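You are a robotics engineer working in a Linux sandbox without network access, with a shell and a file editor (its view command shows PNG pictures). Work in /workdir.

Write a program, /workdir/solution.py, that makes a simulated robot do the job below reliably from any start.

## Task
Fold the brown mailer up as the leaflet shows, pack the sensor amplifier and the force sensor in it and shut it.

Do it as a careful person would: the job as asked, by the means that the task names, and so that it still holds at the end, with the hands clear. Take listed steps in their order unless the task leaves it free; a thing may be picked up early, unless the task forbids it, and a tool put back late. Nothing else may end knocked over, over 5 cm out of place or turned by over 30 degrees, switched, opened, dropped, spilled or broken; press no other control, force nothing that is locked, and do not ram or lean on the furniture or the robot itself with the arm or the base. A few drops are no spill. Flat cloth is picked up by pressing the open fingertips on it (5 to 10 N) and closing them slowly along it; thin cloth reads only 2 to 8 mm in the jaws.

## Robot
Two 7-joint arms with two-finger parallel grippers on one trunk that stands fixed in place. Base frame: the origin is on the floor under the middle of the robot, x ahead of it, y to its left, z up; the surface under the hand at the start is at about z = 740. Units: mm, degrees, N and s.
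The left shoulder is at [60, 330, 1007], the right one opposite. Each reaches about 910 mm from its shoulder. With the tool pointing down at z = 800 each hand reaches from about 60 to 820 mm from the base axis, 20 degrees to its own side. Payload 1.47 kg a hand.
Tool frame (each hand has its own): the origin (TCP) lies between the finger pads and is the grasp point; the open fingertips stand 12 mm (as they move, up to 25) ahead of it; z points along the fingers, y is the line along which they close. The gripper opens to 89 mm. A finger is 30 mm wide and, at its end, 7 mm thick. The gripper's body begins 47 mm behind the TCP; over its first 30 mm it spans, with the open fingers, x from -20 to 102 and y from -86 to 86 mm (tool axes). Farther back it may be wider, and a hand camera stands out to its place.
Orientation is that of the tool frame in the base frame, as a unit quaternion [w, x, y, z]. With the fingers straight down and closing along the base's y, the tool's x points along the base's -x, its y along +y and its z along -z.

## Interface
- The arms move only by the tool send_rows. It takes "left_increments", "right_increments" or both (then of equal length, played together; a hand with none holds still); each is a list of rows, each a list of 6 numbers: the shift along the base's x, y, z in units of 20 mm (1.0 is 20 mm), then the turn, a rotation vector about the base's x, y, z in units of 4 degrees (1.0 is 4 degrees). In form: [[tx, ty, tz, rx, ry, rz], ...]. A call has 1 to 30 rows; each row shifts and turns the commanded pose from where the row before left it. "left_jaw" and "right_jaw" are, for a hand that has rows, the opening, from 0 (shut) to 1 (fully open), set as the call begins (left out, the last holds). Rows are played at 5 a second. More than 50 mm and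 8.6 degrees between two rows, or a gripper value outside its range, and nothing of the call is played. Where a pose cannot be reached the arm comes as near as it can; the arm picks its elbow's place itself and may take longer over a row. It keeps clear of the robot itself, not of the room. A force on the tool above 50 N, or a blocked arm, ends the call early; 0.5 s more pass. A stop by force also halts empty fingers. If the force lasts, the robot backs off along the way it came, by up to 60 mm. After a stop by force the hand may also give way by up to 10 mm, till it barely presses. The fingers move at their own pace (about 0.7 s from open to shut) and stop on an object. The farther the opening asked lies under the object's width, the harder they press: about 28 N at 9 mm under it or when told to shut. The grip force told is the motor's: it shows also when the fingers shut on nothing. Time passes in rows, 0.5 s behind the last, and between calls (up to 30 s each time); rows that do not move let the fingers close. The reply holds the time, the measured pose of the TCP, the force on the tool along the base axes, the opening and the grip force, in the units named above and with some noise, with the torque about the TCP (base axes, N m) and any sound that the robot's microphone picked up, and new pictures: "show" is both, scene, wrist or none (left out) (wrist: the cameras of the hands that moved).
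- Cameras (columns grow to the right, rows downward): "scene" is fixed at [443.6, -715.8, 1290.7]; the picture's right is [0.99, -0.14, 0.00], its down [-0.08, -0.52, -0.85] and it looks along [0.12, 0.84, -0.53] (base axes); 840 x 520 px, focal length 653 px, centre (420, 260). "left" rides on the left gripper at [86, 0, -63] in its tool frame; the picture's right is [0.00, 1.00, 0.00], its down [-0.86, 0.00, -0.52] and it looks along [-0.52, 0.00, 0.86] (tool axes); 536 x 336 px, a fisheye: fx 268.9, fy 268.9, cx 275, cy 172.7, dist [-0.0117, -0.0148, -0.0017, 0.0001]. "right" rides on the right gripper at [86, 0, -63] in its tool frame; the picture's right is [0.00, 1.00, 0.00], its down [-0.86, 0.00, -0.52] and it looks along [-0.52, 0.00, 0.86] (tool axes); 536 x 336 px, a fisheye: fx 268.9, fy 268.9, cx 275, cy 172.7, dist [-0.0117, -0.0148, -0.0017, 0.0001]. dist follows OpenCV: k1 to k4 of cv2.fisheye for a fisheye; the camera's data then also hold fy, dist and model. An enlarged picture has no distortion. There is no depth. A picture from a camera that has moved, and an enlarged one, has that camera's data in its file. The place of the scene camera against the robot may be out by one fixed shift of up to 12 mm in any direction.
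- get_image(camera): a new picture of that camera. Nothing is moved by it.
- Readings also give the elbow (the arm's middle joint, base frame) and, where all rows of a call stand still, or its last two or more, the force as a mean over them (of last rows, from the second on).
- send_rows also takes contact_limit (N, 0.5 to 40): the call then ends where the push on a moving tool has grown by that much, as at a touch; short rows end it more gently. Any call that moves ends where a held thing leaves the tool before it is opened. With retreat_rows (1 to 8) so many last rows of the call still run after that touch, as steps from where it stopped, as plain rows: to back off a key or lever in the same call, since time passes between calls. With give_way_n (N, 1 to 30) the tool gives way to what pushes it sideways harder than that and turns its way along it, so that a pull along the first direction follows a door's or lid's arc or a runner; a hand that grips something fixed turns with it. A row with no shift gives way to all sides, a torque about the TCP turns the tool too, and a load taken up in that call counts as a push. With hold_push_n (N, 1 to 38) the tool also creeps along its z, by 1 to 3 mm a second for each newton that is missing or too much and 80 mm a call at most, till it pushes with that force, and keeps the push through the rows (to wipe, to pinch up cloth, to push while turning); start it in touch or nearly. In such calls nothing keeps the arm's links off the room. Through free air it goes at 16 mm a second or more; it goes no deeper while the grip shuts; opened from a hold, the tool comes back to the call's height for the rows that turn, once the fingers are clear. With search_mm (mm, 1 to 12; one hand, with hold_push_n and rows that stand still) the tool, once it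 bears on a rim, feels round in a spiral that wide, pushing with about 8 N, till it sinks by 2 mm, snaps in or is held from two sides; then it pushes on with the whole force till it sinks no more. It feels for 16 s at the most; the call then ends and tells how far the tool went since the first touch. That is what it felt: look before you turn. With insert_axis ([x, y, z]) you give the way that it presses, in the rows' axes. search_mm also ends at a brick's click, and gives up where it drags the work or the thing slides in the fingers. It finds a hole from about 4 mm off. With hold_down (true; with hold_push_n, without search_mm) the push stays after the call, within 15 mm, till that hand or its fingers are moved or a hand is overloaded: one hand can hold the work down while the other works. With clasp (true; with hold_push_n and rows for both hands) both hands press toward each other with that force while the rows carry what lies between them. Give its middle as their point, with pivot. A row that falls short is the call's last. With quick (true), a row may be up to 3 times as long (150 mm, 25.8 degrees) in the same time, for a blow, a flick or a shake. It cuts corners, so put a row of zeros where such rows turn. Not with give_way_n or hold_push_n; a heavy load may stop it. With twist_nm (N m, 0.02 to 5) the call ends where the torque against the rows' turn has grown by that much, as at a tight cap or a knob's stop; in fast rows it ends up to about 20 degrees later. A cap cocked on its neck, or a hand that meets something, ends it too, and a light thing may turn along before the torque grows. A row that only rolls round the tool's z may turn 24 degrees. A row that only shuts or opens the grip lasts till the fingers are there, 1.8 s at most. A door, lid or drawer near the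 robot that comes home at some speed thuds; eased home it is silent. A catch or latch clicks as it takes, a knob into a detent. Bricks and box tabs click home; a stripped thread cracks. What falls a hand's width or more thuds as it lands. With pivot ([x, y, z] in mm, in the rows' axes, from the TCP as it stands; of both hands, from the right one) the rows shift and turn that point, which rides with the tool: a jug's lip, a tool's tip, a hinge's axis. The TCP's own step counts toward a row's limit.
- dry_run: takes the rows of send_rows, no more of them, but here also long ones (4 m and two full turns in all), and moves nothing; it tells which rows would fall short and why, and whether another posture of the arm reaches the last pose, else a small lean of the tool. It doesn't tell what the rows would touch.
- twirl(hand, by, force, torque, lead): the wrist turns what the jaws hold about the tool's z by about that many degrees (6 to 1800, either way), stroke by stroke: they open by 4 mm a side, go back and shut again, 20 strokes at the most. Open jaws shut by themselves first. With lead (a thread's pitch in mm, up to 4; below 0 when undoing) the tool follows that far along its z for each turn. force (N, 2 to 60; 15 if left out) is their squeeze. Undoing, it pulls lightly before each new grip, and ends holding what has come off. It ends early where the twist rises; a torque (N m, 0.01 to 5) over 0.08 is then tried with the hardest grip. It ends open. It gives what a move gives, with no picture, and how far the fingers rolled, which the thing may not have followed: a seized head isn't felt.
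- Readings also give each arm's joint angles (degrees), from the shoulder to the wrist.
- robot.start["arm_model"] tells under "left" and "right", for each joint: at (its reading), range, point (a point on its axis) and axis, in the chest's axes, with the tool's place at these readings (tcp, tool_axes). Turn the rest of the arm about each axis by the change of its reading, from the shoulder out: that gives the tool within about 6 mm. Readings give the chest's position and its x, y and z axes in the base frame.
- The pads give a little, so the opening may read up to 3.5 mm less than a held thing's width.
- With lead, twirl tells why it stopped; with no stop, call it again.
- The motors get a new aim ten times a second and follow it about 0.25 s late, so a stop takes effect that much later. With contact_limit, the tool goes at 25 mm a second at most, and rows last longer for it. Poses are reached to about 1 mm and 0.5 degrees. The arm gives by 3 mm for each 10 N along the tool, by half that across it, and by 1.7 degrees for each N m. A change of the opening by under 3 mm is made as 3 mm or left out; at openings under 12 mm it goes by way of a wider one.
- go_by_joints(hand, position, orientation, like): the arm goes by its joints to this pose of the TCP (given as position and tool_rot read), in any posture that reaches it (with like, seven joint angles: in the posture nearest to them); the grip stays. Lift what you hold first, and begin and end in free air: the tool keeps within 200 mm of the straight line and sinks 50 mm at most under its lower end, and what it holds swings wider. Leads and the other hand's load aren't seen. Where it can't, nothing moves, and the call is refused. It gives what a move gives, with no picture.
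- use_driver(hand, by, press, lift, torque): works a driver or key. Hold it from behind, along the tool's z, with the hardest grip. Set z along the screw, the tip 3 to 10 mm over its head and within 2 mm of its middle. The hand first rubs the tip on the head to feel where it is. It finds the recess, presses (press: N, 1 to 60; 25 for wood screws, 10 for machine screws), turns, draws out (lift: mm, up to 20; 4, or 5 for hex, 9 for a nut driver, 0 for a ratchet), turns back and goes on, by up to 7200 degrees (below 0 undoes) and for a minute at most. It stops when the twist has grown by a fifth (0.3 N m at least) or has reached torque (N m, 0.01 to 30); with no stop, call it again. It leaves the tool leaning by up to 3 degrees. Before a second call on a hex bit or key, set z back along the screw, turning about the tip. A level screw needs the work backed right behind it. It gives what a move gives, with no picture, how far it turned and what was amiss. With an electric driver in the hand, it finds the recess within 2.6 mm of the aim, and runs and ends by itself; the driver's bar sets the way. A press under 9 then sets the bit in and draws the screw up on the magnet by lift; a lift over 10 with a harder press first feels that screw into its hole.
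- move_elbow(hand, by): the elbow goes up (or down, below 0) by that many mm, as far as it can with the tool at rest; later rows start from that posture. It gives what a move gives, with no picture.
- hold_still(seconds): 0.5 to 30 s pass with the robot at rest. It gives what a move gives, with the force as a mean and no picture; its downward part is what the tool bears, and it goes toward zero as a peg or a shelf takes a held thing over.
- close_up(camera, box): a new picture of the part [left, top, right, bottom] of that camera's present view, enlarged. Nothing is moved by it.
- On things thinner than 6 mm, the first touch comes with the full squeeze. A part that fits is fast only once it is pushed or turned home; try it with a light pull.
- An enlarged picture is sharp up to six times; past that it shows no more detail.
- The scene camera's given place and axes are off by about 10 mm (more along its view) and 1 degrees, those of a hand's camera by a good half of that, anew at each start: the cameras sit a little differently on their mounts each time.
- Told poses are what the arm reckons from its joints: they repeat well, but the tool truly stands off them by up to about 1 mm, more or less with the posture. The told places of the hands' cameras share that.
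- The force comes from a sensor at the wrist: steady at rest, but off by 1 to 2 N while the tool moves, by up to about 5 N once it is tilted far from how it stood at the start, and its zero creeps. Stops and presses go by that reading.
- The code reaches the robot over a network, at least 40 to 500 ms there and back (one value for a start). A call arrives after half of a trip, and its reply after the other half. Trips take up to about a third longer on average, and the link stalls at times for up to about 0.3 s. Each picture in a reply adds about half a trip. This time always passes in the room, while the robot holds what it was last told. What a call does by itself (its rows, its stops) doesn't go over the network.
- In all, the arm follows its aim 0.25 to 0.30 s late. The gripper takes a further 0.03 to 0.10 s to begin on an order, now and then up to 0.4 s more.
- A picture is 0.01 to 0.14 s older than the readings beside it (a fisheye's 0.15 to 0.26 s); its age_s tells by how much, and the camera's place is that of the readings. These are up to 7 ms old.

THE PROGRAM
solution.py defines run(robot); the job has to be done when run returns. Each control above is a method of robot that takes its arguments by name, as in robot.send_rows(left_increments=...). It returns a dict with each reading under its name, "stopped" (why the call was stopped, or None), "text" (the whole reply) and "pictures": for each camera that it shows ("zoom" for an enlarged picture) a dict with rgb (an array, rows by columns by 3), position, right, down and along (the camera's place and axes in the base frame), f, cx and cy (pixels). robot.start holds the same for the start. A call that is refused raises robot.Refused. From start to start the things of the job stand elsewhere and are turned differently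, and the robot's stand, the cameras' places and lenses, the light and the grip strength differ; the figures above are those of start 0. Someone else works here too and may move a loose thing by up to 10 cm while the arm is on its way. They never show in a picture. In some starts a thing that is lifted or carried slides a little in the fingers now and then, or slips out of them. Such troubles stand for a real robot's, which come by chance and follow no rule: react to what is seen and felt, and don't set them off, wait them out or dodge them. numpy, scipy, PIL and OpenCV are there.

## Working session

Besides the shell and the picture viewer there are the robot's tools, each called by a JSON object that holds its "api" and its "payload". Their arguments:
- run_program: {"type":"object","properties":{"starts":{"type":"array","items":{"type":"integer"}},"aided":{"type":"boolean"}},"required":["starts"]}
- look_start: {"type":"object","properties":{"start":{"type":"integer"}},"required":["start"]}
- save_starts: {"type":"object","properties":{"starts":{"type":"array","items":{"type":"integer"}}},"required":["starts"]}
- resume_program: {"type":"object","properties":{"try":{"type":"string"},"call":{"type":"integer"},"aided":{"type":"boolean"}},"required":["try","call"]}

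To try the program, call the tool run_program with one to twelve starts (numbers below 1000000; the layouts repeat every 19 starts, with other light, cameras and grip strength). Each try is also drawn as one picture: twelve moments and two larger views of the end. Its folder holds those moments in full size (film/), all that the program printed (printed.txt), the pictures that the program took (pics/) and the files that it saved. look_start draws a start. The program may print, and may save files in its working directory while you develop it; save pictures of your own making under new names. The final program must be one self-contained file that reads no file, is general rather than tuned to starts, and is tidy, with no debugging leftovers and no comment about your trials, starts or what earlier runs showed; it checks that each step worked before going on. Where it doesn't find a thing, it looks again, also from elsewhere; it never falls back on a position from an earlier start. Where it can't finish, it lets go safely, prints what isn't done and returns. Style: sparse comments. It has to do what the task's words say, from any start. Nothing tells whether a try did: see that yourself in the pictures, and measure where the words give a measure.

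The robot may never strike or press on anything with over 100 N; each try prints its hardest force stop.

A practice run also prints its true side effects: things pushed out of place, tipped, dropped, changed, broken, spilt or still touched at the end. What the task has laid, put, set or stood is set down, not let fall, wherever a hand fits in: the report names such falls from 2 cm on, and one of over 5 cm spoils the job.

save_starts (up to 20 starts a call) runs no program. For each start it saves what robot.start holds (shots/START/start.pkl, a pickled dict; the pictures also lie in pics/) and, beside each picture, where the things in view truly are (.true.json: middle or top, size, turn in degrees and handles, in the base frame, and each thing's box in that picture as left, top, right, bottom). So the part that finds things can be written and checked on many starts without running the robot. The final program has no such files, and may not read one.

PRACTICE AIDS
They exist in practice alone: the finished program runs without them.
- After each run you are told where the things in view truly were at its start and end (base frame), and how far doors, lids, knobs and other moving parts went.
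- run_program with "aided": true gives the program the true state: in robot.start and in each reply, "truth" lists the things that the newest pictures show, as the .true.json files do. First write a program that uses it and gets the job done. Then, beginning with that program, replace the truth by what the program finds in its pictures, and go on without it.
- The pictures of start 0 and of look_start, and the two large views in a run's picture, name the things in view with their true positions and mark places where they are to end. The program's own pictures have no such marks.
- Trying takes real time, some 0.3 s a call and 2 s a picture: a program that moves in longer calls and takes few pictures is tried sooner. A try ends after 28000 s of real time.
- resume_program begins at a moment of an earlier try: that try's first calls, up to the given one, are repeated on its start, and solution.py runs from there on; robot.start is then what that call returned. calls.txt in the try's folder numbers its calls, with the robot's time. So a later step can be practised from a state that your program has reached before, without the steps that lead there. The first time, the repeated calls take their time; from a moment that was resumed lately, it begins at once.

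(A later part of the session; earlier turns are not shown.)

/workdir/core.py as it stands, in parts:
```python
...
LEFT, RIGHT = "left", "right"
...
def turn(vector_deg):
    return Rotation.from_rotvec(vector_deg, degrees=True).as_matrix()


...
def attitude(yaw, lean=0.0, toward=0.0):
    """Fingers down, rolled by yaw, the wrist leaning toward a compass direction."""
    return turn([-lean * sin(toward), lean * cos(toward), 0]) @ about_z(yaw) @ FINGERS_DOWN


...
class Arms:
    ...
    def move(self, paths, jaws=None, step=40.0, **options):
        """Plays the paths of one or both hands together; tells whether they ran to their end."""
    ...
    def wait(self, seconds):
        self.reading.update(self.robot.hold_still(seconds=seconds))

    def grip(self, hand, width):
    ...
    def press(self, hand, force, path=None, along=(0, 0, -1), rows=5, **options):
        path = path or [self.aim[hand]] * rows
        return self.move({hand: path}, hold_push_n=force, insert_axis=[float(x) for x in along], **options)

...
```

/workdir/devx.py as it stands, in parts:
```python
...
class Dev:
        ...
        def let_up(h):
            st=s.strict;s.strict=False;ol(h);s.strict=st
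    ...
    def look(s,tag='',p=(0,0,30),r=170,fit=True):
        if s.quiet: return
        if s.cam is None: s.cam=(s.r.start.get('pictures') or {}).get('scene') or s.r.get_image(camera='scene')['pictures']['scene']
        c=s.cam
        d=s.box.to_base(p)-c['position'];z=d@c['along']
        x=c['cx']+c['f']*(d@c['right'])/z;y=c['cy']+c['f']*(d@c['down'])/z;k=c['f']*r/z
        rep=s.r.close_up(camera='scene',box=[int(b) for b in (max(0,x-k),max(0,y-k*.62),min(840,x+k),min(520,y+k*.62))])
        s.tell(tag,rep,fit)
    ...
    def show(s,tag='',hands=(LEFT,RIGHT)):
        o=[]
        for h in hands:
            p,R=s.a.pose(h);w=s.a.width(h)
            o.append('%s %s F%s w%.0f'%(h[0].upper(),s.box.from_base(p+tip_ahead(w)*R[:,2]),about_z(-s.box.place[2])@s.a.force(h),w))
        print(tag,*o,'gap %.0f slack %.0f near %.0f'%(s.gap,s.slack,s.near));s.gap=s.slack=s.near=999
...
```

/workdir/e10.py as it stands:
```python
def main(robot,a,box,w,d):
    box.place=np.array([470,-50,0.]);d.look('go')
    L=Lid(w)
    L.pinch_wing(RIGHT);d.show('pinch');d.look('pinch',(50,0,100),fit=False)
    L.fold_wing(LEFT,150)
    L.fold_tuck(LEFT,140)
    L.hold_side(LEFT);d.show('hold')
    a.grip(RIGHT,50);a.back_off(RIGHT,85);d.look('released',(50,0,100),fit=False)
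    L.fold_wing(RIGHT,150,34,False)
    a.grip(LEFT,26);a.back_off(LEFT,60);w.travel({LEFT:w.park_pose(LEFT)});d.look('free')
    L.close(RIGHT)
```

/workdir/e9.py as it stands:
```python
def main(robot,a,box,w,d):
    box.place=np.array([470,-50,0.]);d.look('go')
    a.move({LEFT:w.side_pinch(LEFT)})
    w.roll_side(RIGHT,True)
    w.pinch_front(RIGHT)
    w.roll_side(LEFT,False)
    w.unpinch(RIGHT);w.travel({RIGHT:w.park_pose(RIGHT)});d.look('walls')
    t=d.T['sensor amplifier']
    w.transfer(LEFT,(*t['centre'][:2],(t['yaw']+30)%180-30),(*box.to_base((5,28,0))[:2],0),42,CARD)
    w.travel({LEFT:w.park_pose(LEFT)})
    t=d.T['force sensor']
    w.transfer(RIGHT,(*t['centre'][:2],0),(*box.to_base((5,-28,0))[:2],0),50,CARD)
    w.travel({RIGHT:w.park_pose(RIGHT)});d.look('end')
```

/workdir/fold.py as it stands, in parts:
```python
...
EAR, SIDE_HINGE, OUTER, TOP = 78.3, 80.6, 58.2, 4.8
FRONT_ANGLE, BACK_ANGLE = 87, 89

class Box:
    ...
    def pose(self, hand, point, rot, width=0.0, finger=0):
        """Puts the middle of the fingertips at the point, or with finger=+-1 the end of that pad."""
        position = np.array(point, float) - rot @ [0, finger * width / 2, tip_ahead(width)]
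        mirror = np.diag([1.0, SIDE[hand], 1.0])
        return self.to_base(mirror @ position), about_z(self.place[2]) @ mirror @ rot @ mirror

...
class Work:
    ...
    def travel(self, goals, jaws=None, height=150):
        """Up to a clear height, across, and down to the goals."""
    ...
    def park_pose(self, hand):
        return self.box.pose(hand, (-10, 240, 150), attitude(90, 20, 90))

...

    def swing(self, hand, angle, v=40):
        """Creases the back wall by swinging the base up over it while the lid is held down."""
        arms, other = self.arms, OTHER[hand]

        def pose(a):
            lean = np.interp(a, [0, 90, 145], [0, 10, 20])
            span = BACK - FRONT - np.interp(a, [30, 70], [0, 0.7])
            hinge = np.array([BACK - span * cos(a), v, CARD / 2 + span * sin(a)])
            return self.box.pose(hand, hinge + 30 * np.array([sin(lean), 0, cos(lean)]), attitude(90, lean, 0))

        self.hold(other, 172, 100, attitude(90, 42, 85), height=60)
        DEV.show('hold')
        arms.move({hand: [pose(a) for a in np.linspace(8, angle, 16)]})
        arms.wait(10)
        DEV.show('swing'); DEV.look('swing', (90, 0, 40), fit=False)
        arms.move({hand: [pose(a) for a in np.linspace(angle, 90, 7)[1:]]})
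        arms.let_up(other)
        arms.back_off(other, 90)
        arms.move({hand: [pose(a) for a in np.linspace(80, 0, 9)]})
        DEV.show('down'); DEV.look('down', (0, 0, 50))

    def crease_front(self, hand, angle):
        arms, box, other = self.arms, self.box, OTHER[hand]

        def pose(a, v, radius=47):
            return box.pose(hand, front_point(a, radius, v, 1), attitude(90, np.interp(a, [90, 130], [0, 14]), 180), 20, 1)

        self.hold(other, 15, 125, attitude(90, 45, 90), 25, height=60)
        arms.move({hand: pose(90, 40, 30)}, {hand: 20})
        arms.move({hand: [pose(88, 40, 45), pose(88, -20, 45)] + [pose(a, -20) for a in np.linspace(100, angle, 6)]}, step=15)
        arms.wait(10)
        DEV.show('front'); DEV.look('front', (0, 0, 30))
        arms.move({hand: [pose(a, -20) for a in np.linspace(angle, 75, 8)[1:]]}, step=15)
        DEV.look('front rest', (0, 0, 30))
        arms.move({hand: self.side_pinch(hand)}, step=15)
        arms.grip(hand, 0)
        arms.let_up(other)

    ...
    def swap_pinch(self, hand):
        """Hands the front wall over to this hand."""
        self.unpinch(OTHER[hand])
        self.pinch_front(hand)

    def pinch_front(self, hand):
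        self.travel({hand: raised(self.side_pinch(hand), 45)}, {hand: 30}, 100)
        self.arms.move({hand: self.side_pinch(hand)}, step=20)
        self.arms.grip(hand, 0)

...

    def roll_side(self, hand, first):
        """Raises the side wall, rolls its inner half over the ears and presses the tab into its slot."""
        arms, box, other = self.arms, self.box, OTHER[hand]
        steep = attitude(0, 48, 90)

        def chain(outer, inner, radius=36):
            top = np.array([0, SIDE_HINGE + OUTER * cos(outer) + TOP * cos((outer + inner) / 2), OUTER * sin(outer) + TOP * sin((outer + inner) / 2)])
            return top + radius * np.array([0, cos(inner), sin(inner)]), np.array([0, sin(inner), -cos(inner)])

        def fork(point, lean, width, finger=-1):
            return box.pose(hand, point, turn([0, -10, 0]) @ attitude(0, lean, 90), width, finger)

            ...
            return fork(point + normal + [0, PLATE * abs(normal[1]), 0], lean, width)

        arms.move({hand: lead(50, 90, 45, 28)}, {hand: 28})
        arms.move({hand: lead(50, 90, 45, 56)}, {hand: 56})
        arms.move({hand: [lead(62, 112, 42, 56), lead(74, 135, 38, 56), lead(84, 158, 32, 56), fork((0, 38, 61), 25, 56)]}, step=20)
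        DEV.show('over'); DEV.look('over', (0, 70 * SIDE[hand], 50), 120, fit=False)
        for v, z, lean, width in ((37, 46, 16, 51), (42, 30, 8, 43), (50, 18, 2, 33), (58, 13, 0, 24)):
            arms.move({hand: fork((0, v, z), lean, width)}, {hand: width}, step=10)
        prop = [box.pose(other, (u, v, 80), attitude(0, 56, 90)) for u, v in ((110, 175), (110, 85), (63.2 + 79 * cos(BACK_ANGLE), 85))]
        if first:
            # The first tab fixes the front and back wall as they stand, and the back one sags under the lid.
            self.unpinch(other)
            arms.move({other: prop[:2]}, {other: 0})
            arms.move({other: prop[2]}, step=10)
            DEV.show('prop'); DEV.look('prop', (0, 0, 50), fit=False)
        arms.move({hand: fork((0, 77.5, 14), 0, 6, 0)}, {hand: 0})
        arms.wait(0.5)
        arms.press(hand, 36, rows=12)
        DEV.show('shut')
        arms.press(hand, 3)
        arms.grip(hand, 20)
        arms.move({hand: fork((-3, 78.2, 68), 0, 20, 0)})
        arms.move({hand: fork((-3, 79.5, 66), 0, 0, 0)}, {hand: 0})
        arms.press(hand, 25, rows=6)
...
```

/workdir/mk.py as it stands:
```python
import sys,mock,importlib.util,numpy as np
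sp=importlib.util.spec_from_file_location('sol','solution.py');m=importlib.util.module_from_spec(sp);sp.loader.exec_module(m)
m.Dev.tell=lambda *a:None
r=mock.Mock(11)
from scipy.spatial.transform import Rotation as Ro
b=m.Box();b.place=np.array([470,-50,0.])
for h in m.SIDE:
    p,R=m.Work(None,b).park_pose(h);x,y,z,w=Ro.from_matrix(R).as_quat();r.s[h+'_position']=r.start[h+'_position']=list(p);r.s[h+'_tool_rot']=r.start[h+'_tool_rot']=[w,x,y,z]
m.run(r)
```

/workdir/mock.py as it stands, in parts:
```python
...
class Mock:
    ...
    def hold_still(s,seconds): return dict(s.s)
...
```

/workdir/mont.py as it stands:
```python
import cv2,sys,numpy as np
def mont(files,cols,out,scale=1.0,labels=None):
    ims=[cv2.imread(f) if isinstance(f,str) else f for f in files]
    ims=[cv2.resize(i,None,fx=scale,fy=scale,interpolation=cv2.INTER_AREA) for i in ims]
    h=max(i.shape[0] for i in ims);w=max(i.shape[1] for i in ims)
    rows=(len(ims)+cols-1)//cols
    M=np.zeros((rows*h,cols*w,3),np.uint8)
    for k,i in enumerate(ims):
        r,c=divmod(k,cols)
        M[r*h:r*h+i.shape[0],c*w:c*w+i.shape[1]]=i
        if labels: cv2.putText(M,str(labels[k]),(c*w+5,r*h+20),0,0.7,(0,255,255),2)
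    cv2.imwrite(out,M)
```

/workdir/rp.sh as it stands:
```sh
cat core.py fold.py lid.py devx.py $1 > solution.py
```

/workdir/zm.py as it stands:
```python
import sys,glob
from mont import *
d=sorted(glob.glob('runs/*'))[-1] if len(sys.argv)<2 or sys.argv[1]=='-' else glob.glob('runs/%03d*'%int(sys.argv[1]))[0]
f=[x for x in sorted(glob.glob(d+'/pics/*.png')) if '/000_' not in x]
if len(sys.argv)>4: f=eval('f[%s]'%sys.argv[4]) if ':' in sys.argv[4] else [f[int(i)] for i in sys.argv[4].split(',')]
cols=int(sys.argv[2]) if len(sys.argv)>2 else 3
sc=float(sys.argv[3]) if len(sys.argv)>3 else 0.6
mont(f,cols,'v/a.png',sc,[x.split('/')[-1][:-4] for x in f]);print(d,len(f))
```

```bash
cd /workdir; head -16 runs/034_start11/printed.txt | cut -c1-220; python3 zm.py - 3 0.6 1:7
```

```text
go | Lbe 81 Lfe 84 Rbe 82 Rfe 84 back 75 front 90 | d [ 0.6 -1.   0.1] 
half L [-47.9  38.6  36.5] F[ 0.2 -0.2  1.6] w2 R [   0.8 -124.3   86.1] F[ 1.5 -0.4 -0.6] w0 gap 999 slack 272 near 410
half | Lbe 81 Lfe 84 Rbe 82 Rfe 86 Rinner 6 Router 62 Rtop 6 back 75 front 87 | d [-0.4  1.  -0. ] 
over L [-48.2  37.4  36.3] F[ 0.1 -0.  -0.5] w2 R [  3.  -63.7  49.1] F[ 0.7 -0.   0.9] w56 gap 40 slack 317 near 431
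over | Lbe 81 Lfe 84 Rbe 90 Rfe 90 Rinner 23 Router 90 Rtop 69 back 74 front 87 | d [-0.6  0.  -0.1] 
prop L [64.7 85.1 79.9] F[ 0.4  0.3 -0.4] w0 R [ -0.  -70.2  13.1] F[0.  0.  1.2] w24 gap 22 slack 189 near 411
prop | Lbe 81 Lwing 4 Rbe 89 Rfe 89 Rinner 79 Router 89 Rtop 86 back 73 front 86 lid 2 | d [-11.4   2.2   7.8] tilt 1
shut L [64.5 84.5 80. ] F[ 3.2 -0.5 -1. ] w0 R [  2.7 -75.    3.9] F[-5.9 -6.6 34. ] w8 gap 999 slack 300 near 424
strip L [63.6 84.5 80.1] F[ 0.4  0.3 -0.1] w0 R [ -2.  -78.5  61.9] F[-5.4 -5.3 24.5] w0 gap 999 slack 295 near 420
open | Rbe 90 Rfe 89 Rinner 102 Router 90 Rtop 77 back 74 front 86 | d [-15.9   1.    7.1] 
half L [ -0.7 123.8  85.7] F[ 0.5  0.4 -0.1] w0 R [-48.3 -37.7  36.8] F[ 1.4 -0.6 -0.4] w2 gap 999 slack 189 near 391
half | Lbe 81 Lfe 86 Linner 6 Louter 60 Ltop 7 Rbe 90 Rfe 89 Rinner 102 Router 90 Rtop 77 front 87 | d [-0.6 -5.5 -0.1] 
over L [ 2.5 63.2 50.3] F[ 0.5 -0.3  0.5] w56 R [-48.3 -37.5  36.8] F[ 1.2 -0.2 -0.5] w2 gap 40 slack 289 near 430
over | Lbe 90 Lfe 90 Linner 12 Louter 90 Ltop 79 Rbe 89 Rfe 89 Rinner 102 Router 90 Rtop 77 front 87 | d [-0.6 -5.  -0.1] 
    ['heard: click']
shut L [ 1.9 73.6  7.3] F[-6.3  5.  33.2] w6 R [-48.1 -37.3  36.9] F[ 2.8  1.7 -1.6] w2 gap 22 slack 237 near 423
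runs/034_start11 6
```

View /workdir/v/a.png

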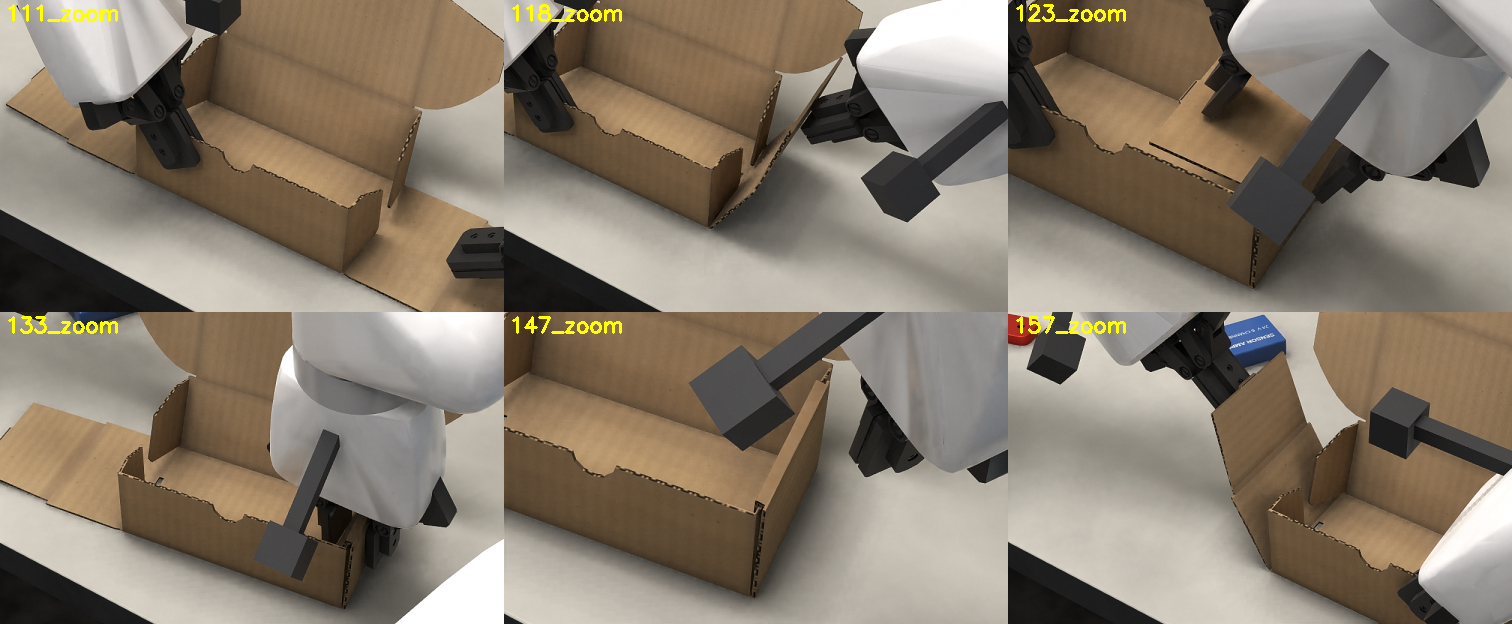

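```bash
cd /workdir
python3 - <<'E'
s=open('fold.py').read()
a=s.index("        prop = [box.pose(other");b=s.index("        arms.move({hand: fork((0, 77.5, 14)")
s=s[:a]+s[b:]
s=s.replace('''        if first:
            arms.move({other: prop[1::-1] + [self.park_pose(other)]})
''','')
s=s.replace("def roll_side(self, hand, first):","def roll_side(self, hand):")
s=s.replace('''    def roll_side(self''','''    def right_back_wall(self, hand):
        """The back wall sags under the lid, and the first tab would fix it as it stands."""
        path = [self.box.pose(hand, (u, v, 80), attitude(0, 56, 90)) for u, v in ((10, 175), (110, 175), (110, 85), (60, 85))]
        self.arms.move({hand: path[:3]}, {hand: 0})
        self.arms.move({hand: [path[3], path[2]]}, step=10)
        self.arms.move({hand: path[1::-1]})
        DEV.look('nudged', (0, 0, 50), fit=False)

    def roll_side(self''')
s=s.replace("def swing(self, hand, angle, v=40):","def swing(self, hand, angle, v=40, dwell=30):")
s=s.replace('''        arms.wait(10)
        DEV.show('swing')''','''        arms.wait(dwell)
        DEV.show('swing')''')
s=s.replace("def crease_front(self, hand, angle):","def crease_front(self, hand, angle, dwells=(30,)):")
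s=s.replace('''        arms.move({hand: [pose(88, 40, 45), pose(88, -20, 45)] + [pose(a, -20) for a in np.linspace(100, angle, 6)]}, step=15)
        arms.wait(10)
        DEV.show('front'); DEV.look('front', (0, 0, 30))
        arms.move({hand: [pose(a, -20) for a in np.linspace(angle, 75, 8)[1:]]}, step=15)
        DEV.look('front rest', (0, 0, 30))
''','''        arms.move({hand: [pose(88, 40, 45), pose(88, -20, 45)]}, step=15)
        for dwell in dwells:
            arms.move({hand: [pose(a, -20) for a in np.linspace(100, angle, 6)]}, step=15)
            arms.wait(dwell)
            DEV.show('front'); DEV.look('front', (0, 0, 30))
            arms.move({hand: [pose(a, -20) for a in np.linspace(angle, 75, 8)[1:]]}, step=15)
            DEV.look('front rest', (0, 0, 30))
''')
open('fold.py','w').write(s)
s=open('core.py').read()
s=s.replace('''        self.reading.update(self.robot.hold_still(seconds=seconds))
''','''        for done in np.arange(0, seconds, 30):
            self.reading.update(self.robot.hold_still(seconds=float(min(30, seconds - done))))
''')
open('core.py','w').write(s)
E
sed -n 28,36p runs/026_start11/calls.txt
cat > e8.py <<'E'
def main(robot,a,box,w,d):
    box.place=np.array([470,-50,0.])
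    h=w.hold;w.hold=lambda *x,**k:None
    w.swing(RIGHT,146,dwell=60);w.hold=h
    w.right_back_wall(LEFT)
    w.travel({LEFT:w.park_pose(LEFT)})
    w.crease_front(RIGHT,145,(1,10,20,30))
E
sh rp.sh e8.py; python3 mk.py | cut -c1-200
```

```text
28 49.6 s send_rows
29 50.9 s send_rows
30 51.1 s close_up
31 53.5 s send_rows
32 54.6 s send_rows
33 56.2 s send_rows
34 57.5 s send_rows
35 61.4 s send_rows
36 72.1 s hold_still
hold L [-10.  244.1 161.4] F[0. 0. 0.] w89 R [ -10.  -244.1  161.4] F[0. 0. 0.] w89 gap 999 slack 999 near 999
swing L [-10.  244.1 161.4] F[-1.  0.  0.] w89 R [136.5 -40.   91.7] F[-1.  0.  0.] w89 gap 999 slack 26 near 430
down L [-10.  274.9 272. ] F[-1.  0.  0.] w89 R [-46.  -40.   43.1] F[-1.  0.  0.] w89 gap 999 slack 40 near 424
front L [ 14.7 125.   14.6] F[-1.  0.  0.] w0 R [ 1.6 20.  31.1] F[-1.  0.  0.] w20 gap 15 slack 189 near 400
front L [ 14.7 125.   14.6] F[-1.  0.  0.] w0 R [ 1.6 20.  31.1] F[-1.  0.  0.] w20 gap 15 slack 237 near 400
front L [ 14.7 125.   14.6] F[-1.  0.  0.] w0 R [ 1.6 20.  31.1] F[-1.  0.  0.] w20 gap 15 slack 237 near 400
front L [ 14.7 125.   14.6] F[-1.  0.  0.] w0 R [ 1.6 20.  31.1] F[-1.  0.  0.] w20 gap 15 slack 237 near 400
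```

{"api": "resume_program", "payload": {"try": "026_start11", "call": 34, "aided": true}}

```text
start 11: the program ran to its end; ended at 241 s after 44 calls; force stops 0; side effects: mailer front is still touched; picture: runs/035_start11/film.png
truly, at the start (base frame, mm): brown mailer middle [491.0, -58.0, 741.0], turned -91.0 degrees; sensor amplifier middle [613.0, 186.0, 748.0], turned 150.0 degrees; brown mailer inside top [495.0, -58.0, 742.0], turned -91.0 degrees; force sensor middle [622.0, -273.0, 749.0], turned -30.0 degrees; brown mailer right inner wall middle [488.0, -230.0, 741.0], turned to -0.0 degrees (shut 90.0, open 0.0); brown mailer right wall top middle [489.0, -199.0, 741.0], turned to -0.0 degrees (shut 90.0, open 0.0); brown mailer right back ear middle [563.0, -158.0, 741.0], turned to 0.0 degrees (shut 90.0, open 0.0); holder base middle [578.0, 550.0, 806.0], turned -90.0 degrees; brown mailer right lid wing middle [639.0, -154.0, 741.0], turned to 0.0 degrees (shut 90.0, open 0.0); brown mailer right outer wall middle [489.0, -168.0, 741.0], turned to -0.0 degrees (shut 90.0, open 0.0); brown mailer right front ear middle [416.0, -155.0, 741.0], turned to -0.0 degrees (shut 90.0, open 0.0); brown mailer back wall middle [566.0, -59.0, 741.0], turned to -0.0 degrees (shut 90.0, open 0.0); brown mailer lid middle [640.0, -61.0, 741.0], turned to -0.0 degrees (shut 90.0, open 0.0); brown mailer tuck flap middle [711.0, -62.0, 741.0], turned to -0.0 degrees (shut 90.0, open 0.0); red bridge middle [528.0, 380.0, 745.0], turned -75.0 degrees; brown mailer front wall middle [416.0, -57.0, 741.0], turned to 0.0 degrees (shut 90.0, open 0.0)
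truly, at the end (base frame, mm): brown mailer middle [472.0, -51.0, 741.0], turned -89.0 degrees; sensor amplifier middle [613.0, 186.0, 748.0], turned 150.0 degrees; brown mailer inside top [476.0, -51.0, 742.0], turned -89.0 degrees; force sensor middle [622.0, -273.0, 749.0], turned -30.0 degrees; brown mailer left wall top middle [470.0, 90.0, 741.0], turned to 1.3 degrees (shut 90.0, open 0.0); brown mailer left inner wall middle [469.0, 121.0, 742.0], turned to -0.0 degrees (shut 90.0, open 0.0); brown mailer right front ear middle [426.0, -150.0, 768.0], turned to -1.1 degrees (shut 90.0, open 0.0); brown mailer left outer wall middle [470.0, 59.0, 741.0], turned to 0.0 degrees (shut 90.0, open 0.0); brown mailer front wall middle [424.0, -52.0, 770.0], turned to 87.3 degrees (shut 90.0, open 0.0); brown mailer left back ear middle [520.0, 48.0, 768.0], turned to 0.1 degrees (shut 90.0, open 0.0); brown mailer left front ear middle [423.0, 47.0, 768.0], turned to -1.1 degrees (shut 90.0, open 0.0); brown mailer left lid wing middle [530.0, 44.0, 843.0], turned to 1.3 degrees (shut 90.0, open 0.0); brown mailer right outer wall middle [474.0, -161.0, 741.0], turned to 0.0 degrees (shut 90.0, open 0.0); brown mailer right back ear middle [523.0, -148.0, 768.0], turned to 0.2 degrees (shut 90.0, open 0.0); brown mailer back wall middle [522.0, -50.0, 770.0], turned to 82.4 degrees (shut 90.0, open 0.0); brown mailer right wall top middle [474.0, -192.0, 741.0], turned to 0.0 degrees (shut 90.0, open 0.0)
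truly, parts that move: brown mailer right inner wall turns from 90 (shut) to 0 (open) degrees: -0 at the start, -0 to -0 on the way, -0 at the end; brown mailer right wall top turns from 90 (shut) to 0 (open) degrees: -0 at the start, -0 to -0 on the way, 0 at the end; brown mailer right back ear turns from 90 (shut) to 0 (open) degrees: 0 at the start, 0 to 0.4 on the way, 0.2 at the end; brown mailer right lid wing turns from 90 (shut) to 0 (open) degrees: 0 at the start, 0 to 0.3 on the way, 0.3 at the end; brown mailer right outer wall turns from 90 (shut) to 0 (open) degrees: -0 at the start, -3.1 to 0.8 on the way, 0 at the end; brown mailer right front ear turns from 90 (shut) to 0 (open) degrees: -0 at the start, -5.9 to -0 on the way, -1.1 at the end; brown mailer back wall turns from 90 (shut) to 0 (open) degrees: -0 at the start, -0 to 88.5 on the way, 82.4 at the end; brown mailer lid turns from 90 (shut) to 0 (open) degrees: -0 at the start, -0.8 to 0.6 on the way, -0.1 at the end
hold L [173.6  99.7  11.3] F[-3.9  1.7 18.7] w0 R [-45.5 -39.7  31.5] F[2.2 1.1 0.7] w2 gap 999 slack 999 near 999
swing L [175.3  99.8  11.2] F[-1.3  1.2 19.8] w0 R [132.9 -41.1  85.5] F[ 1.6 -1.5  5.8] w2 gap 23 slack 26 near 430
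swing | Louter -3 Router -3 front -32 | d [105.7  -1.5  -0.1] tilt 143
down L [175.1 161.5  89.7] F[ 0.2  0.1 -0.3] w0 R [-45.8 -40.1  31.3] F[ 0.5 -0.2  1.3] w2 gap 31 slack 40 near 424
down | back 72 front 90 | d [-0.2  0.2  0.2] 
nudged | back 83 front 90 | d [-0.  -0.2 -0.1] 
front L [ 15.7 124.7  11.8] F[-1.9  1.2 25.7] w0 R [ 1.3 20.5 31.8] F[-0.7  0.5  3.5] w20 gap 14 slack 129 near 400
front | Lfe -5 Ltop 2 Rfe -5 back 83 front 142 | d [ 0.2 -0.6  0.6] 
front rest | Ltop 2 back 83 front 78 | d [-0.  0.  0.] 
front L [ 17.1 125.   11.8] F[-1.7  0.8 25.5] w0 R [ 1.1 20.1 32.2] F[-0.7  0.8  2.8] w20 gap 15 slack 238 near 400
front | Lfe -5 Ltop 2 Rfe -5 back 83 front 142 | d [ 1.  -0.3 -0. ] 
front rest | Ltop 2 back 83 front 84 | d [-0.   0.1  0. ] 
front L [ 16.4 125.2  11.8] F[-1.1  0.3 25.1] w0 R [ 1.5 20.  31.7] F[-0.5  0.7  2.9] w20 gap 14 slack 237 near 401
front | Lfe -6 Ltop 2 Rfe -6 back 83 front 143 | d [ 0.  -0.1 -0. ] 
front rest | Ltop 2 back 83 front 85 | d [ 0.2 -0.1  0.2] 
front L [ 16.7 125.3  11.7] F[-0.6 -0.1 25. ] w0 R [ 0.9 20.1 31.1] F[-0.1  0.5  3.2] w20 gap 15 slack 237 near 401
front | Lfe -6 Ltop 2 Rfe -6 back 82 front 143 | d [ 0.7 -0.1  0.2] 
front rest | Ltop 2 back 82 front 85 | d [-0.1 -0.1 -0.1]
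```

```bash
cd /workdir; cat runs/035_start11/printed.txt | cut -c1-200
```

```text
hold L [173.6  99.7  11.3] F[-3.9  1.7 18.7] w0 R [-45.5 -39.7  31.5] F[2.2 1.1 0.7] w2 gap 999 slack 999 near 999
swing L [175.3  99.8  11.2] F[-1.3  1.2 19.8] w0 R [132.9 -41.1  85.5] F[ 1.6 -1.5  5.8] w2 gap 23 slack 26 near 430
swing | Louter -3 Router -3 front -32 | d [105.7  -1.5  -0.1] tilt 143
down L [175.1 161.5  89.7] F[ 0.2  0.1 -0.3] w0 R [-45.8 -40.1  31.3] F[ 0.5 -0.2  1.3] w2 gap 31 slack 40 near 424
down | back 72 front 90 | d [-0.2  0.2  0.2] 
nudged | back 83 front 90 | d [-0.  -0.2 -0.1] 
front L [ 15.7 124.7  11.8] F[-1.9  1.2 25.7] w0 R [ 1.3 20.5 31.8] F[-0.7  0.5  3.5] w20 gap 14 slack 129 near 400
front | Lfe -5 Ltop 2 Rfe -5 back 83 front 142 | d [ 0.2 -0.6  0.6] 
front rest | Ltop 2 back 83 front 78 | d [-0.  0.  0.] 
front L [ 17.1 125.   11.8] F[-1.7  0.8 25.5] w0 R [ 1.1 20.1 32.2] F[-0.7  0.8  2.8] w20 gap 15 slack 238 near 400
front | Lfe -5 Ltop 2 Rfe -5 back 83 front 142 | d [ 1.  -0.3 -0. ] 
front rest | Ltop 2 back 83 front 84 | d [-0.   0.1  0. ] 
front L [ 16.4 125.2  11.8] F[-1.1  0.3 25.1] w0 R [ 1.5 20.  31.7] F[-0.5  0.7  2.9] w20 gap 14 slack 237 near 401
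front | Lfe -6 Ltop 2 Rfe -6 back 83 front 143 | d [ 0.  -0.1 -0. ] 
front rest | Ltop 2 back 83 front 85 | d [ 0.2 -0.1  0.2] 
front L [ 16.7 125.3  11.7] F[-0.6 -0.1 25. ] w0 R [ 0.9 20.1 31.1] F[-0.1  0.5  3.2] w20 gap 15 slack 237 near 401
front | Lfe -6 Ltop 2 Rfe -6 back 82 front 143 | d [ 0.7 -0.1  0.2] 
front rest | Ltop 2 back 82 front 85 | d [-0.1 -0.1 -0.1] 
```

```bash
cd /workdir; tail -2 runs/034_start11/calls.txt; grep -n close_up runs/034_start11/calls.txt | sed -n 1,40p | tr '\n' ' '
cat > e8.py <<'E'
def main(robot,a,box,w,d):
    box.place=np.array([454.7,-50,7.1]);d.look('go')
    rot=turn([0,-10,0])@attitude(0,12,270)
    w.travel({RIGHT:box.pose(RIGHT,(-3,74,75),rot)},{RIGHT:0},100)
    a.move({RIGHT:box.pose(RIGHT,(-3,74,65),rot)},step=10)
    for f in (4,8,12,16,20,25,30,36):
        a.press(RIGHT,f,rows=8);d.show('%d'%f,[RIGHT]);d.look('',(0,-70,40),100,fit=False)
    a.let_up(RIGHT)
    a.move({RIGHT: box.pose(RIGHT, (-30, 130, 100), attitude(30, 15, 135))});d.look('end',(0,-70,40),100)
E
sh rp.sh e8.py
```

```text
169 302.3 s send_rows
170 302.4 s close_up
8:8 18.1 s close_up 14:14 28.4 s close_up 21:21 39.1 s close_up 27:27 48.6 s close_up 30:30 51.1 s close_up 37:37 72.3 s close_up 42:42 79.7 s close_up 50:50 100.8 s close_up 52:52 103.1 s close_up 57:57 108.0 s close_up 61:61 118.9 s close_up 66:66 129.8 s close_up 73:73 141.4 s close_up 77:77 152.7 s close_up 82:82 163.7 s close_up 85:85 166.2 s close_up 92:92 174.3 s close_up 96:96 179.3 s close_up 105:105 193.7 s close_up 117:117 214.9 s close_up 126:126 229.4 s close_up 130:130 234.6 s close_up 145:145 256.3 s close_up 149:149 261.6 s close_up 158:158 278.4 s close_up 168:168 298.4 s close_up 170:170 302.4 s close_up 
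```

{"api": "resume_program", "payload": {"try": "034_start11", "call": 117, "aided": true}}

```text
start 11: the program ran to its end; ended at 243 s after 23 calls; force stops 0; side effects: none; picture: runs/036_start11/film.png
truly, at the start (base frame, mm): brown mailer middle [491.0, -58.0, 741.0], turned -91.0 degrees; sensor amplifier middle [613.0, 186.0, 748.0], turned 150.0 degrees; brown mailer inside top [495.0, -58.0, 742.0], turned -91.0 degrees; force sensor middle [622.0, -273.0, 749.0], turned -30.0 degrees; brown mailer right inner wall middle [488.0, -230.0, 741.0], turned to -0.0 degrees (shut 90.0, open 0.0); brown mailer right wall top middle [489.0, -199.0, 741.0], turned to -0.0 degrees (shut 90.0, open 0.0); brown mailer right back ear middle [563.0, -158.0, 741.0], turned to 0.0 degrees (shut 90.0, open 0.0); holder base middle [578.0, 550.0, 806.0], turned -90.0 degrees; brown mailer right lid wing middle [639.0, -154.0, 741.0], turned to 0.0 degrees (shut 90.0, open 0.0); brown mailer right outer wall middle [489.0, -168.0, 741.0], turned to -0.0 degrees (shut 90.0, open 0.0); brown mailer right front ear middle [416.0, -155.0, 741.0], turned to -0.0 degrees (shut 90.0, open 0.0); brown mailer back wall middle [566.0, -59.0, 741.0], turned to -0.0 degrees (shut 90.0, open 0.0); brown mailer lid middle [640.0, -61.0, 741.0], turned to -0.0 degrees (shut 90.0, open 0.0); brown mailer tuck flap middle [711.0, -62.0, 741.0], turned to -0.0 degrees (shut 90.0, open 0.0); red bridge middle [528.0, 380.0, 745.0], turned -75.0 degrees; brown mailer front wall middle [416.0, -57.0, 741.0], turned to 0.0 degrees (shut 90.0, open 0.0)
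truly, at the end (base frame, mm): brown mailer middle [454.0, -56.0, 741.0], turned -81.0 degrees; sensor amplifier middle [613.0, 186.0, 748.0], turned 150.0 degrees; brown mailer inside top [458.0, -55.0, 742.0], turned -81.0 degrees; force sensor middle [622.0, -273.0, 749.0], turned -30.0 degrees; brown mailer right wall top middle [466.0, -133.0, 799.0], turned to 94.1 degrees (shut 90.0, open 0.0); brown mailer right front ear middle [439.0, -138.0, 769.0], turned to 89.5 degrees (shut 90.0, open 0.0); brown mailer right outer wall middle [466.0, -136.0, 770.0], turned to 90.0 degrees (shut 90.0, open 0.0); brown mailer right inner wall middle [466.0, -131.0, 770.0], turned to 85.1 degrees (shut 90.0, open 0.0); brown mailer right lid wing middle [547.0, -136.0, 839.0], turned to 0.3 degrees (shut 90.0, open 0.0); brown mailer right back ear middle [502.0, -128.0, 773.0], turned to 89.4 degrees (shut 90.0, open 0.0); brown mailer front wall middle [407.0, -63.0, 770.0], turned to 88.0 degrees (shut 90.0, open 0.0); brown mailer lid middle [533.0, -44.0, 838.0], turned to 1.0 degrees (shut 90.0, open 0.0); brown mailer left lid wing middle [518.0, 49.0, 839.0], turned to 1.4 degrees (shut 90.0, open 0.0); brown mailer back wall middle [509.0, -47.0, 768.0], turned to 70.4 degrees (shut 90.0, open 0.0); brown mailer left inner wall middle [427.0, 114.0, 742.0], turned to 0.4 degrees (shut 90.0, open 0.0); brown mailer tuck flap middle [555.0, -40.0, 905.0], turned to 0.5 degrees (shut 90.0, open 0.0)
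truly, parts that move: brown mailer right inner wall turns from 90 (shut) to 0 (open) degrees: -0 at the start, -0 to 107 on the way, 85.1 at the end; brown mailer right wall top turns from 90 (shut) to 0 (open) degrees: -0 at the start, -0 to 95.8 on the way, 94.1 at the end; brown mailer right back ear turns from 90 (shut) to 0 (open) degrees: 0 at the start, 0 to 91.3 on the way, 89.4 at the end; brown mailer right lid wing turns from 90 (shut) to 0 (open) degrees: 0 at the start, 0 to 0.3 on the way, 0.3 at the end; brown mailer right outer wall turns from 90 (shut) to 0 (open) degrees: -0 at the start, -0 to 90.6 on the way, 90 at the end; brown mailer right front ear turns from 90 (shut) to 0 (open) degrees: -0 at the start, -0 to 91.4 on the way, 89.5 at the end; brown mailer back wall turns from 90 (shut) to 0 (open) degrees: -0 at the start, -0 to 74.9 on the way, 70.4 at the end; brown mailer lid turns from 90 (shut) to 0 (open) degrees: -0 at the start, -0.1 to 13 on the way, 1 at the end
go | Rbe 90 Rfe 89 Rinner 102 Router 90 Rtop 77 back 74 front 86 | d [-0.   0.   0.1] 
4 R [ -3.2 -73.8  59.5] F[0.2 0.2 1.1] w0 gap 999 slack 277 near 391
 | Lbe 81 Lfe 83 Rbe 90 Rfe 89 Rinner 103 Router 90 Rtop 76 back 74 front 86 | d [-0.5 -3.3  1.4] 
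8 R [ -3.  -73.8  51. ] F[-1.6 -1.4  8.2] w0 gap 999 slack 280 near 409
 | Lbe 81 Lfe 83 Rbe 90 Rfe 89 Rinner 100 Router 90 Rtop 80 back 74 front 86 | d [-0.8 -5.1  1.6] 
12 R [ -2.7 -73.2  50.6] F[-2.4 -2.3 11.2] w0 gap 999 slack 280 near 409
 | Lbe 81 Lfe 83 Rbe 91 Rfe 89 Rinner 95 Router 90 Rtop 84 back 73 front 85 | d [-0.4 -4.6  1.9] 
    ['heard: click']
16 R [ -2.5 -72.8  50.2] F[-2.8 -1.6 15.3] w0 gap 999 slack 280 near 409
 | Lbe 81 Lfe 83 Rbe 91 Rfe 90 Rinner 92 Router 90 Rtop 88 back 72 front 88 | d [-0.4 -4.1  1.7] 
20 R [ -2.2 -72.2  50. ] F[-3.9 -2.1 19.4] w0 gap 999 slack 280 near 410
 | Lbe 81 Lfe 83 Rbe 91 Rfe 90 Rinner 89 Router 90 Rtop 90 back 72 front 88 | d [-0.4 -4.1  1.7] 
25 R [ -1.8 -72.   49.7] F[-5.  -3.4 26.8] w0 gap 999 slack 279 near 410
 | Lbe 81 Lfe 83 Rbe 91 Rfe 91 Rinner 87 Router 91 Rtop 92 back 72 front 88 | d [-0.1 -4.1  1.7] 
30 R [ -1.7 -71.7  49.4] F[-6.6 -4.7 31.4] w0 gap 999 slack 279 near 410
 | Lbe 81 Lfe 83 Rbe 91 Rfe 91 Rinner 85 Router 91 Rtop 94 back 71 front 88 | d [ 0.4 -4.1  1.8] 
36 R [ -1.2 -71.4  49.3] F[-6.  -5.  35.4] w0 gap 999 slack 278 near 411
 | Lbe 81 Lfe 83 Rbe 90 Rfe 91 Rinner 84 Router 91 Rtop 96 back 70 front 88 | d [ 0.6 -3.6  1.9] 
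end | Rbe 89 Rfe 90 Rinner 85 Router 90 Rtop 94 back 70 front 88 | d [-1.1 -6.1  1.7]
```

```bash
cd /workdir
sed -i 's/dwell=30):/dwell=12):/; s/dwells=(30,)/dwells=(12,)/' fold.py
python3 - <<'E'
s=open('e9.py').read()
s=s.replace("    w.roll_side(RIGHT,True)\n    w.pinch_front(RIGHT)\n    w.roll_side(LEFT,False)","    w.right_back_wall(RIGHT)\n    w.roll_side(RIGHT)\n    w.swap_pinch(RIGHT)\n    w.roll_side(LEFT)")
open('e9.py','w').write(s)
s=open('fold.py').read()
s=s.replace("(110, 85), (60, 85))]","(110, 85), (57, 85))]")
open('fold.py','w').write(s)
E
sh rp.sh e9.py; python3 mk.py | cut -c1-200 | head -3
```

```text
half L [-48.4  44.8  46.9] F[-1.  0.  0.] w89 R [   0.  -124.    85.1] F[-1.  0.  0.] w0 gap 999 slack 180 near 410
over L [-48.4  44.8  46.9] F[-1.  0.  0.] w89 R [  2.1 -63.4  49.3] F[-1.  0.  0.] w56 gap 40 slack 319 near 430
shut L [-48.4  44.8  46.9] F[-1.  0.  0.] w89 R [ -0.1 -77.5  14.4] F[-1.  0.  0.] w0 gap 22 slack 296 near 423
```

{"api": "resume_program", "payload": {"try": "027_start11", "call": 83, "aided": true}}

```text
start 11: the program ran to its end; ended at 299 s after 87 calls; force stops 0; side effects: none; picture: runs/037_start11/film.png
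truly, at the start (base frame, mm): brown mailer middle [491.0, -58.0, 741.0], turned -91.0 degrees; sensor amplifier middle [613.0, 186.0, 748.0], turned 150.0 degrees; brown mailer inside top [495.0, -58.0, 742.0], turned -91.0 degrees; force sensor middle [622.0, -273.0, 749.0], turned -30.0 degrees; brown mailer right inner wall middle [488.0, -230.0, 741.0], turned to -0.0 degrees (shut 90.0, open 0.0); brown mailer right wall top middle [489.0, -199.0, 741.0], turned to -0.0 degrees (shut 90.0, open 0.0); brown mailer right back ear middle [563.0, -158.0, 741.0], turned to 0.0 degrees (shut 90.0, open 0.0); holder base middle [578.0, 550.0, 806.0], turned -90.0 degrees; brown mailer right lid wing middle [639.0, -154.0, 741.0], turned to 0.0 degrees (shut 90.0, open 0.0); brown mailer right outer wall middle [489.0, -168.0, 741.0], turned to -0.0 degrees (shut 90.0, open 0.0); brown mailer right front ear middle [416.0, -155.0, 741.0], turned to -0.0 degrees (shut 90.0, open 0.0); brown mailer back wall middle [566.0, -59.0, 741.0], turned to -0.0 degrees (shut 90.0, open 0.0); brown mailer lid middle [640.0, -61.0, 741.0], turned to -0.0 degrees (shut 90.0, open 0.0); brown mailer tuck flap middle [711.0, -62.0, 741.0], turned to -0.0 degrees (shut 90.0, open 0.0); red bridge middle [528.0, 380.0, 745.0], turned -75.0 degrees; brown mailer front wall middle [416.0, -57.0, 741.0], turned to 0.0 degrees (shut 90.0, open 0.0)
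truly, at the end (base frame, mm): brown mailer middle [468.0, -53.0, 741.0], turned -88.0 degrees; sensor amplifier middle [476.0, -18.0, 750.0], turned -180.0 degrees; brown mailer inside top [472.0, -53.0, 742.0], turned -88.0 degrees; force sensor middle [473.0, -79.0, 751.0], turned -29.0 degrees; brown mailer left lid wing middle [516.0, 42.0, 844.0], turned to 0.0 degrees (shut 90.0, open 0.0); brown mailer right lid wing middle [521.0, -145.0, 844.0], turned to 1.3 degrees (shut 90.0, open 0.0); brown mailer right wall top middle [470.0, -132.0, 799.0], turned to 79.1 degrees (shut 90.0, open 0.0); brown mailer left wall top middle [466.0, 26.0, 799.0], turned to 95.5 degrees (shut 90.0, open 0.0); brown mailer right outer wall middle [470.0, -134.0, 770.0], turned to 89.6 degrees (shut 90.0, open 0.0); brown mailer left outer wall middle [465.0, 28.0, 770.0], turned to 89.5 degrees (shut 90.0, open 0.0); brown mailer right inner wall middle [470.0, -129.0, 772.0], turned to 100.0 degrees (shut 90.0, open 0.0); brown mailer right front ear middle [443.0, -132.0, 769.0], turned to 89.4 degrees (shut 90.0, open 0.0); brown mailer left inner wall middle [466.0, 23.0, 770.0], turned to 83.7 degrees (shut 90.0, open 0.0); brown mailer right back ear middle [498.0, -131.0, 769.0], turned to 89.4 degrees (shut 90.0, open 0.0); brown mailer left back ear middle [493.0, 26.0, 769.0], turned to 89.4 degrees (shut 90.0, open 0.0); brown mailer left front ear middle [438.0, 25.0, 769.0], turned to 89.4 degrees (shut 90.0, open 0.0)
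truly, parts that move: brown mailer right inner wall turns from 90 (shut) to 0 (open) degrees: -0 at the start, -0 to 108.2 on the way, 100 at the end; brown mailer right wall top turns from 90 (shut) to 0 (open) degrees: -0 at the start, -0 to 81.4 on the way, 79.1 at the end; brown mailer right back ear turns from 90 (shut) to 0 (open) degrees: 0 at the start, 0 to 91 on the way, 89.4 at the end; brown mailer right lid wing turns from 90 (shut) to 0 (open) degrees: 0 at the start, 0 to 1.5 on the way, 1.3 at the end; brown mailer right outer wall turns from 90 (shut) to 0 (open) degrees: -0 at the start, -0 to 90.4 on the way, 89.6 at the end; brown mailer right front ear turns from 90 (shut) to 0 (open) degrees: -0 at the start, -0 to 89.8 on the way, 89.4 at the end; brown mailer back wall turns from 90 (shut) to 0 (open) degrees: -0 at the start, -0 to 87.5 on the way, 87.5 at the end; brown mailer lid turns from 90 (shut) to 0 (open) degrees: -0 at the start, -0.3 to -0 on the way, -0.3 at the end
63 Ltop 6 Rbe 89 Rfe 89 Rinner 102 Router 90 Rtop 77 front 87 | d [-0.4  0.  -0.1] 
over L [ 2.7 63.4 50.6] F[ 0.2 -0.3  0.5] w56 R [-47.7 -37.7  36.9] F[ 1.3 -0.  -0.6] w2 gap 40 slack 289 near 430
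over | Lbe 90 Lfe 90 Linner 12 Louter 90 Ltop 80 Rbe 89 Rfe 89 Rinner 102 Router 90 Rtop 77 front 87 | d [-0.4  0.  -0.1] 
    ['heard: click']
shut L [ 2.8 76.7  6.1] F[-7.  10.8 33. ] w6 R [-47.  -39.1  37.3] F[ 2.8 -3.  -0.1] w2 gap 22 slack 237 near 423
strip L [-2.9 77.6 61.5] F[-5.6  5.7 23.8] w0 R [-47.9 -38.1  36.7] F[ 2.4 -1.8 -1.9] w2 gap 28 slack 238 near 420
open | Lfe 89 Linner 84 Louter 90 Ltop 96 Rbe 89 Rfe 89 Rinner 102 Router 90 Rtop 77 back 88 front 87 | d [-0.4  0.  -0.1] 
walls | Lbe 89 Lfe 89 Linner 84 Louter 90 Ltop 96 Rtop 77 back 88 front 87 | d [-0.4  0.1 -0.1] 
grasp L [143.4 236.7   8. ] F[0.1 0.2 0.1] w42 R [  -8.9 -240.1  149.2] F[ 0.6 -0.5 -0.3] w22 gap 29 slack 187 near 390
above L [ 7.2 29.1 86.5] F[-0.   0.1 -0.7] w42 R [  -8.7 -239.7  149.1] F[ 0.4 -0.5 -0.3] w22 gap 999 slack 191 near 415
   !! move ['left'] stopped in row 3 (left hand): the force on the tool changed by as much as was asked; the commanded pose now lies on the row's line, as far a [array([ 0.8, -0.9,  3.3])] 
    ["stopped in row 3 (left hand): the force on the tool changed by as much as was asked; the commanded pose now lies on the row's line, as far a"]
set L [ 6.6 27.1 10.2] F[-0.1  0.1  0.3] w42 R [  -8.7 -239.8  149.1] F[ 0.5 -0.4 -0.4] w22 gap 999 slack 210 near 419
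packed | Lbe 89 Lfe 89 Linner 84 Louter 90 Ltop 96 Rtop 77 back 88 front 87 | d [0.  0.7 0. ] 
grasp L [ -9.8 239.6 151.2] F[0.2 0.  0. ] w47 R [ 152.6 -223.1    8.4] F[ 0.2 -0.2  0.5] w50 gap 999 slack 190 near 420
above L [ -9.8 239.5 151.2] F[-0.   0.3 -0.1] w47 R [  6.3 -29.2  85.4] F[ 0.5 -0.7 -1.1] w50 gap 999 slack 199 near 415
   !! move ['right'] stopped in row 2 (right hand): the force on the tool changed by as much as was asked; the commanded pose now lies on the row's line, as far  [array([-1. ,  0.5,  5.2])] 
    ["stopped in row 2 (right hand): the force on the tool changed by as much as was asked; the commanded pose now lies on the row's line, as far "]
set L [ -9.8 239.6 151.2] F[ 0.1 -0.1  0. ] w47 R [  4.8 -27.5  12.2] F[ 0.2 -0.1 -0.5] w50 gap 999 slack 274 near 420
packed | Ltop 96 Rbe 89 Rfe 89 Rinner 100 Router 90 Rtop 79 back 88 front 87 | d [-2.1 -2.9  1.7] 
end | Lbe 89 Lfe 89 Linner 84 Louter 90 Ltop 96 Rbe 89 Rfe 89 Rinner 100 Router 90 Rtop 79 | d [-0.2  0.1  0.2]
```

```bash
cd /workdir; head -14 runs/037_start11/printed.txt | cut -c1-200; tail -1 runs/037_start11/calls.txt
```

```text
go | Lbe 81 Lfe 84 Rbe 82 Rfe 84 back 75 front 90 | d [ 0.4 -1.   0.1] 
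nudged | Lbe 81 Lfe 84 back 82 front 87 | d [-0.2  0.  -0. ] tilt 1
half L [-48.2  38.4  36.4] F[ 0.   0.4 -0.2] w2 R [   1.1 -124.3   85.1] F[ 1.7 -0.3 -0.6] w0 gap 999 slack 179 near 410
half | Lbe 81 Lfe 84 Rbe 83 Rfe 86 Rinner 6 Router 62 Rtop 6 back 80 front 87 | d [-0.4  1.  -0.1] 
over L [-48.   37.7  37. ] F[ 0.5 -0.1 -0.6] w2 R [  3.1 -64.4  49.7] F[ 0.2 -0.2  1.1] w56 gap 40 slack 318 near 431
over | Lbe 81 Lfe 84 Rbe 90 Rfe 90 Rinner 18 Router 90 Rtop 74 back 79 front 87 | d [0.4 0.6 0.1] 
shut L [-47.7  39.   36.6] F[ 0.9  2.9 -1.4] w2 R [  2.2 -76.6   9.2] F[-6.3 -9.4 34.1] w6 gap 22 slack 296 near 423
strip L [-47.8  38.5  36.3] F[ 1.   1.5 -2.6] w2 R [ -2.2 -77.8  61.7] F[-5.2 -5.3 24.8] w0 gap 28 slack 296 near 420
open | Lbe 81 Lfe 84 Rbe 89 Rfe 89 Rinner 102 Router 90 Rtop 77 back 80 front 87 | d [-0.2  0.4  0.1] 
half L [ -0.  124.4  85.2] F[0.5 0.2 0. ] w0 R [-47.6 -37.9  36.9] F[ 1.2 -0.7 -0.3] w2 gap 30 slack 294 near 391
half | Lbe 83 Lfe 86 Linner 6 Louter 63 Ltop 6 Rbe 89 Rfe 89 Rinner 102 Router 90 Rtop 77 front 87 | d [-0.4  0.  -0.1] 
over L [ 2.7 63.4 50.6] F[ 0.2 -0.3  0.5] w56 R [-47.7 -37.7  36.9] F[ 1.3 -0.  -0.6] w2 gap 40 slack 289 near 430
over | Lbe 90 Lfe 90 Linner 12 Louter 90 Ltop 80 Rbe 89 Rfe 89 Rinner 102 Router 90 Rtop 77 front 87 | d [-0.4  0.  -0.1] 
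    ['heard: click']
170 298.7 s close_up
```

```bash
cd /workdir
sed -i 's/FRONT_ANGLE, BACK_ANGLE = 87, 89/FRONT_ANGLE, BACK_ANGLE = 87, 88/' fold.py; sh rp.sh e10.py
```

```text
(no output)
```

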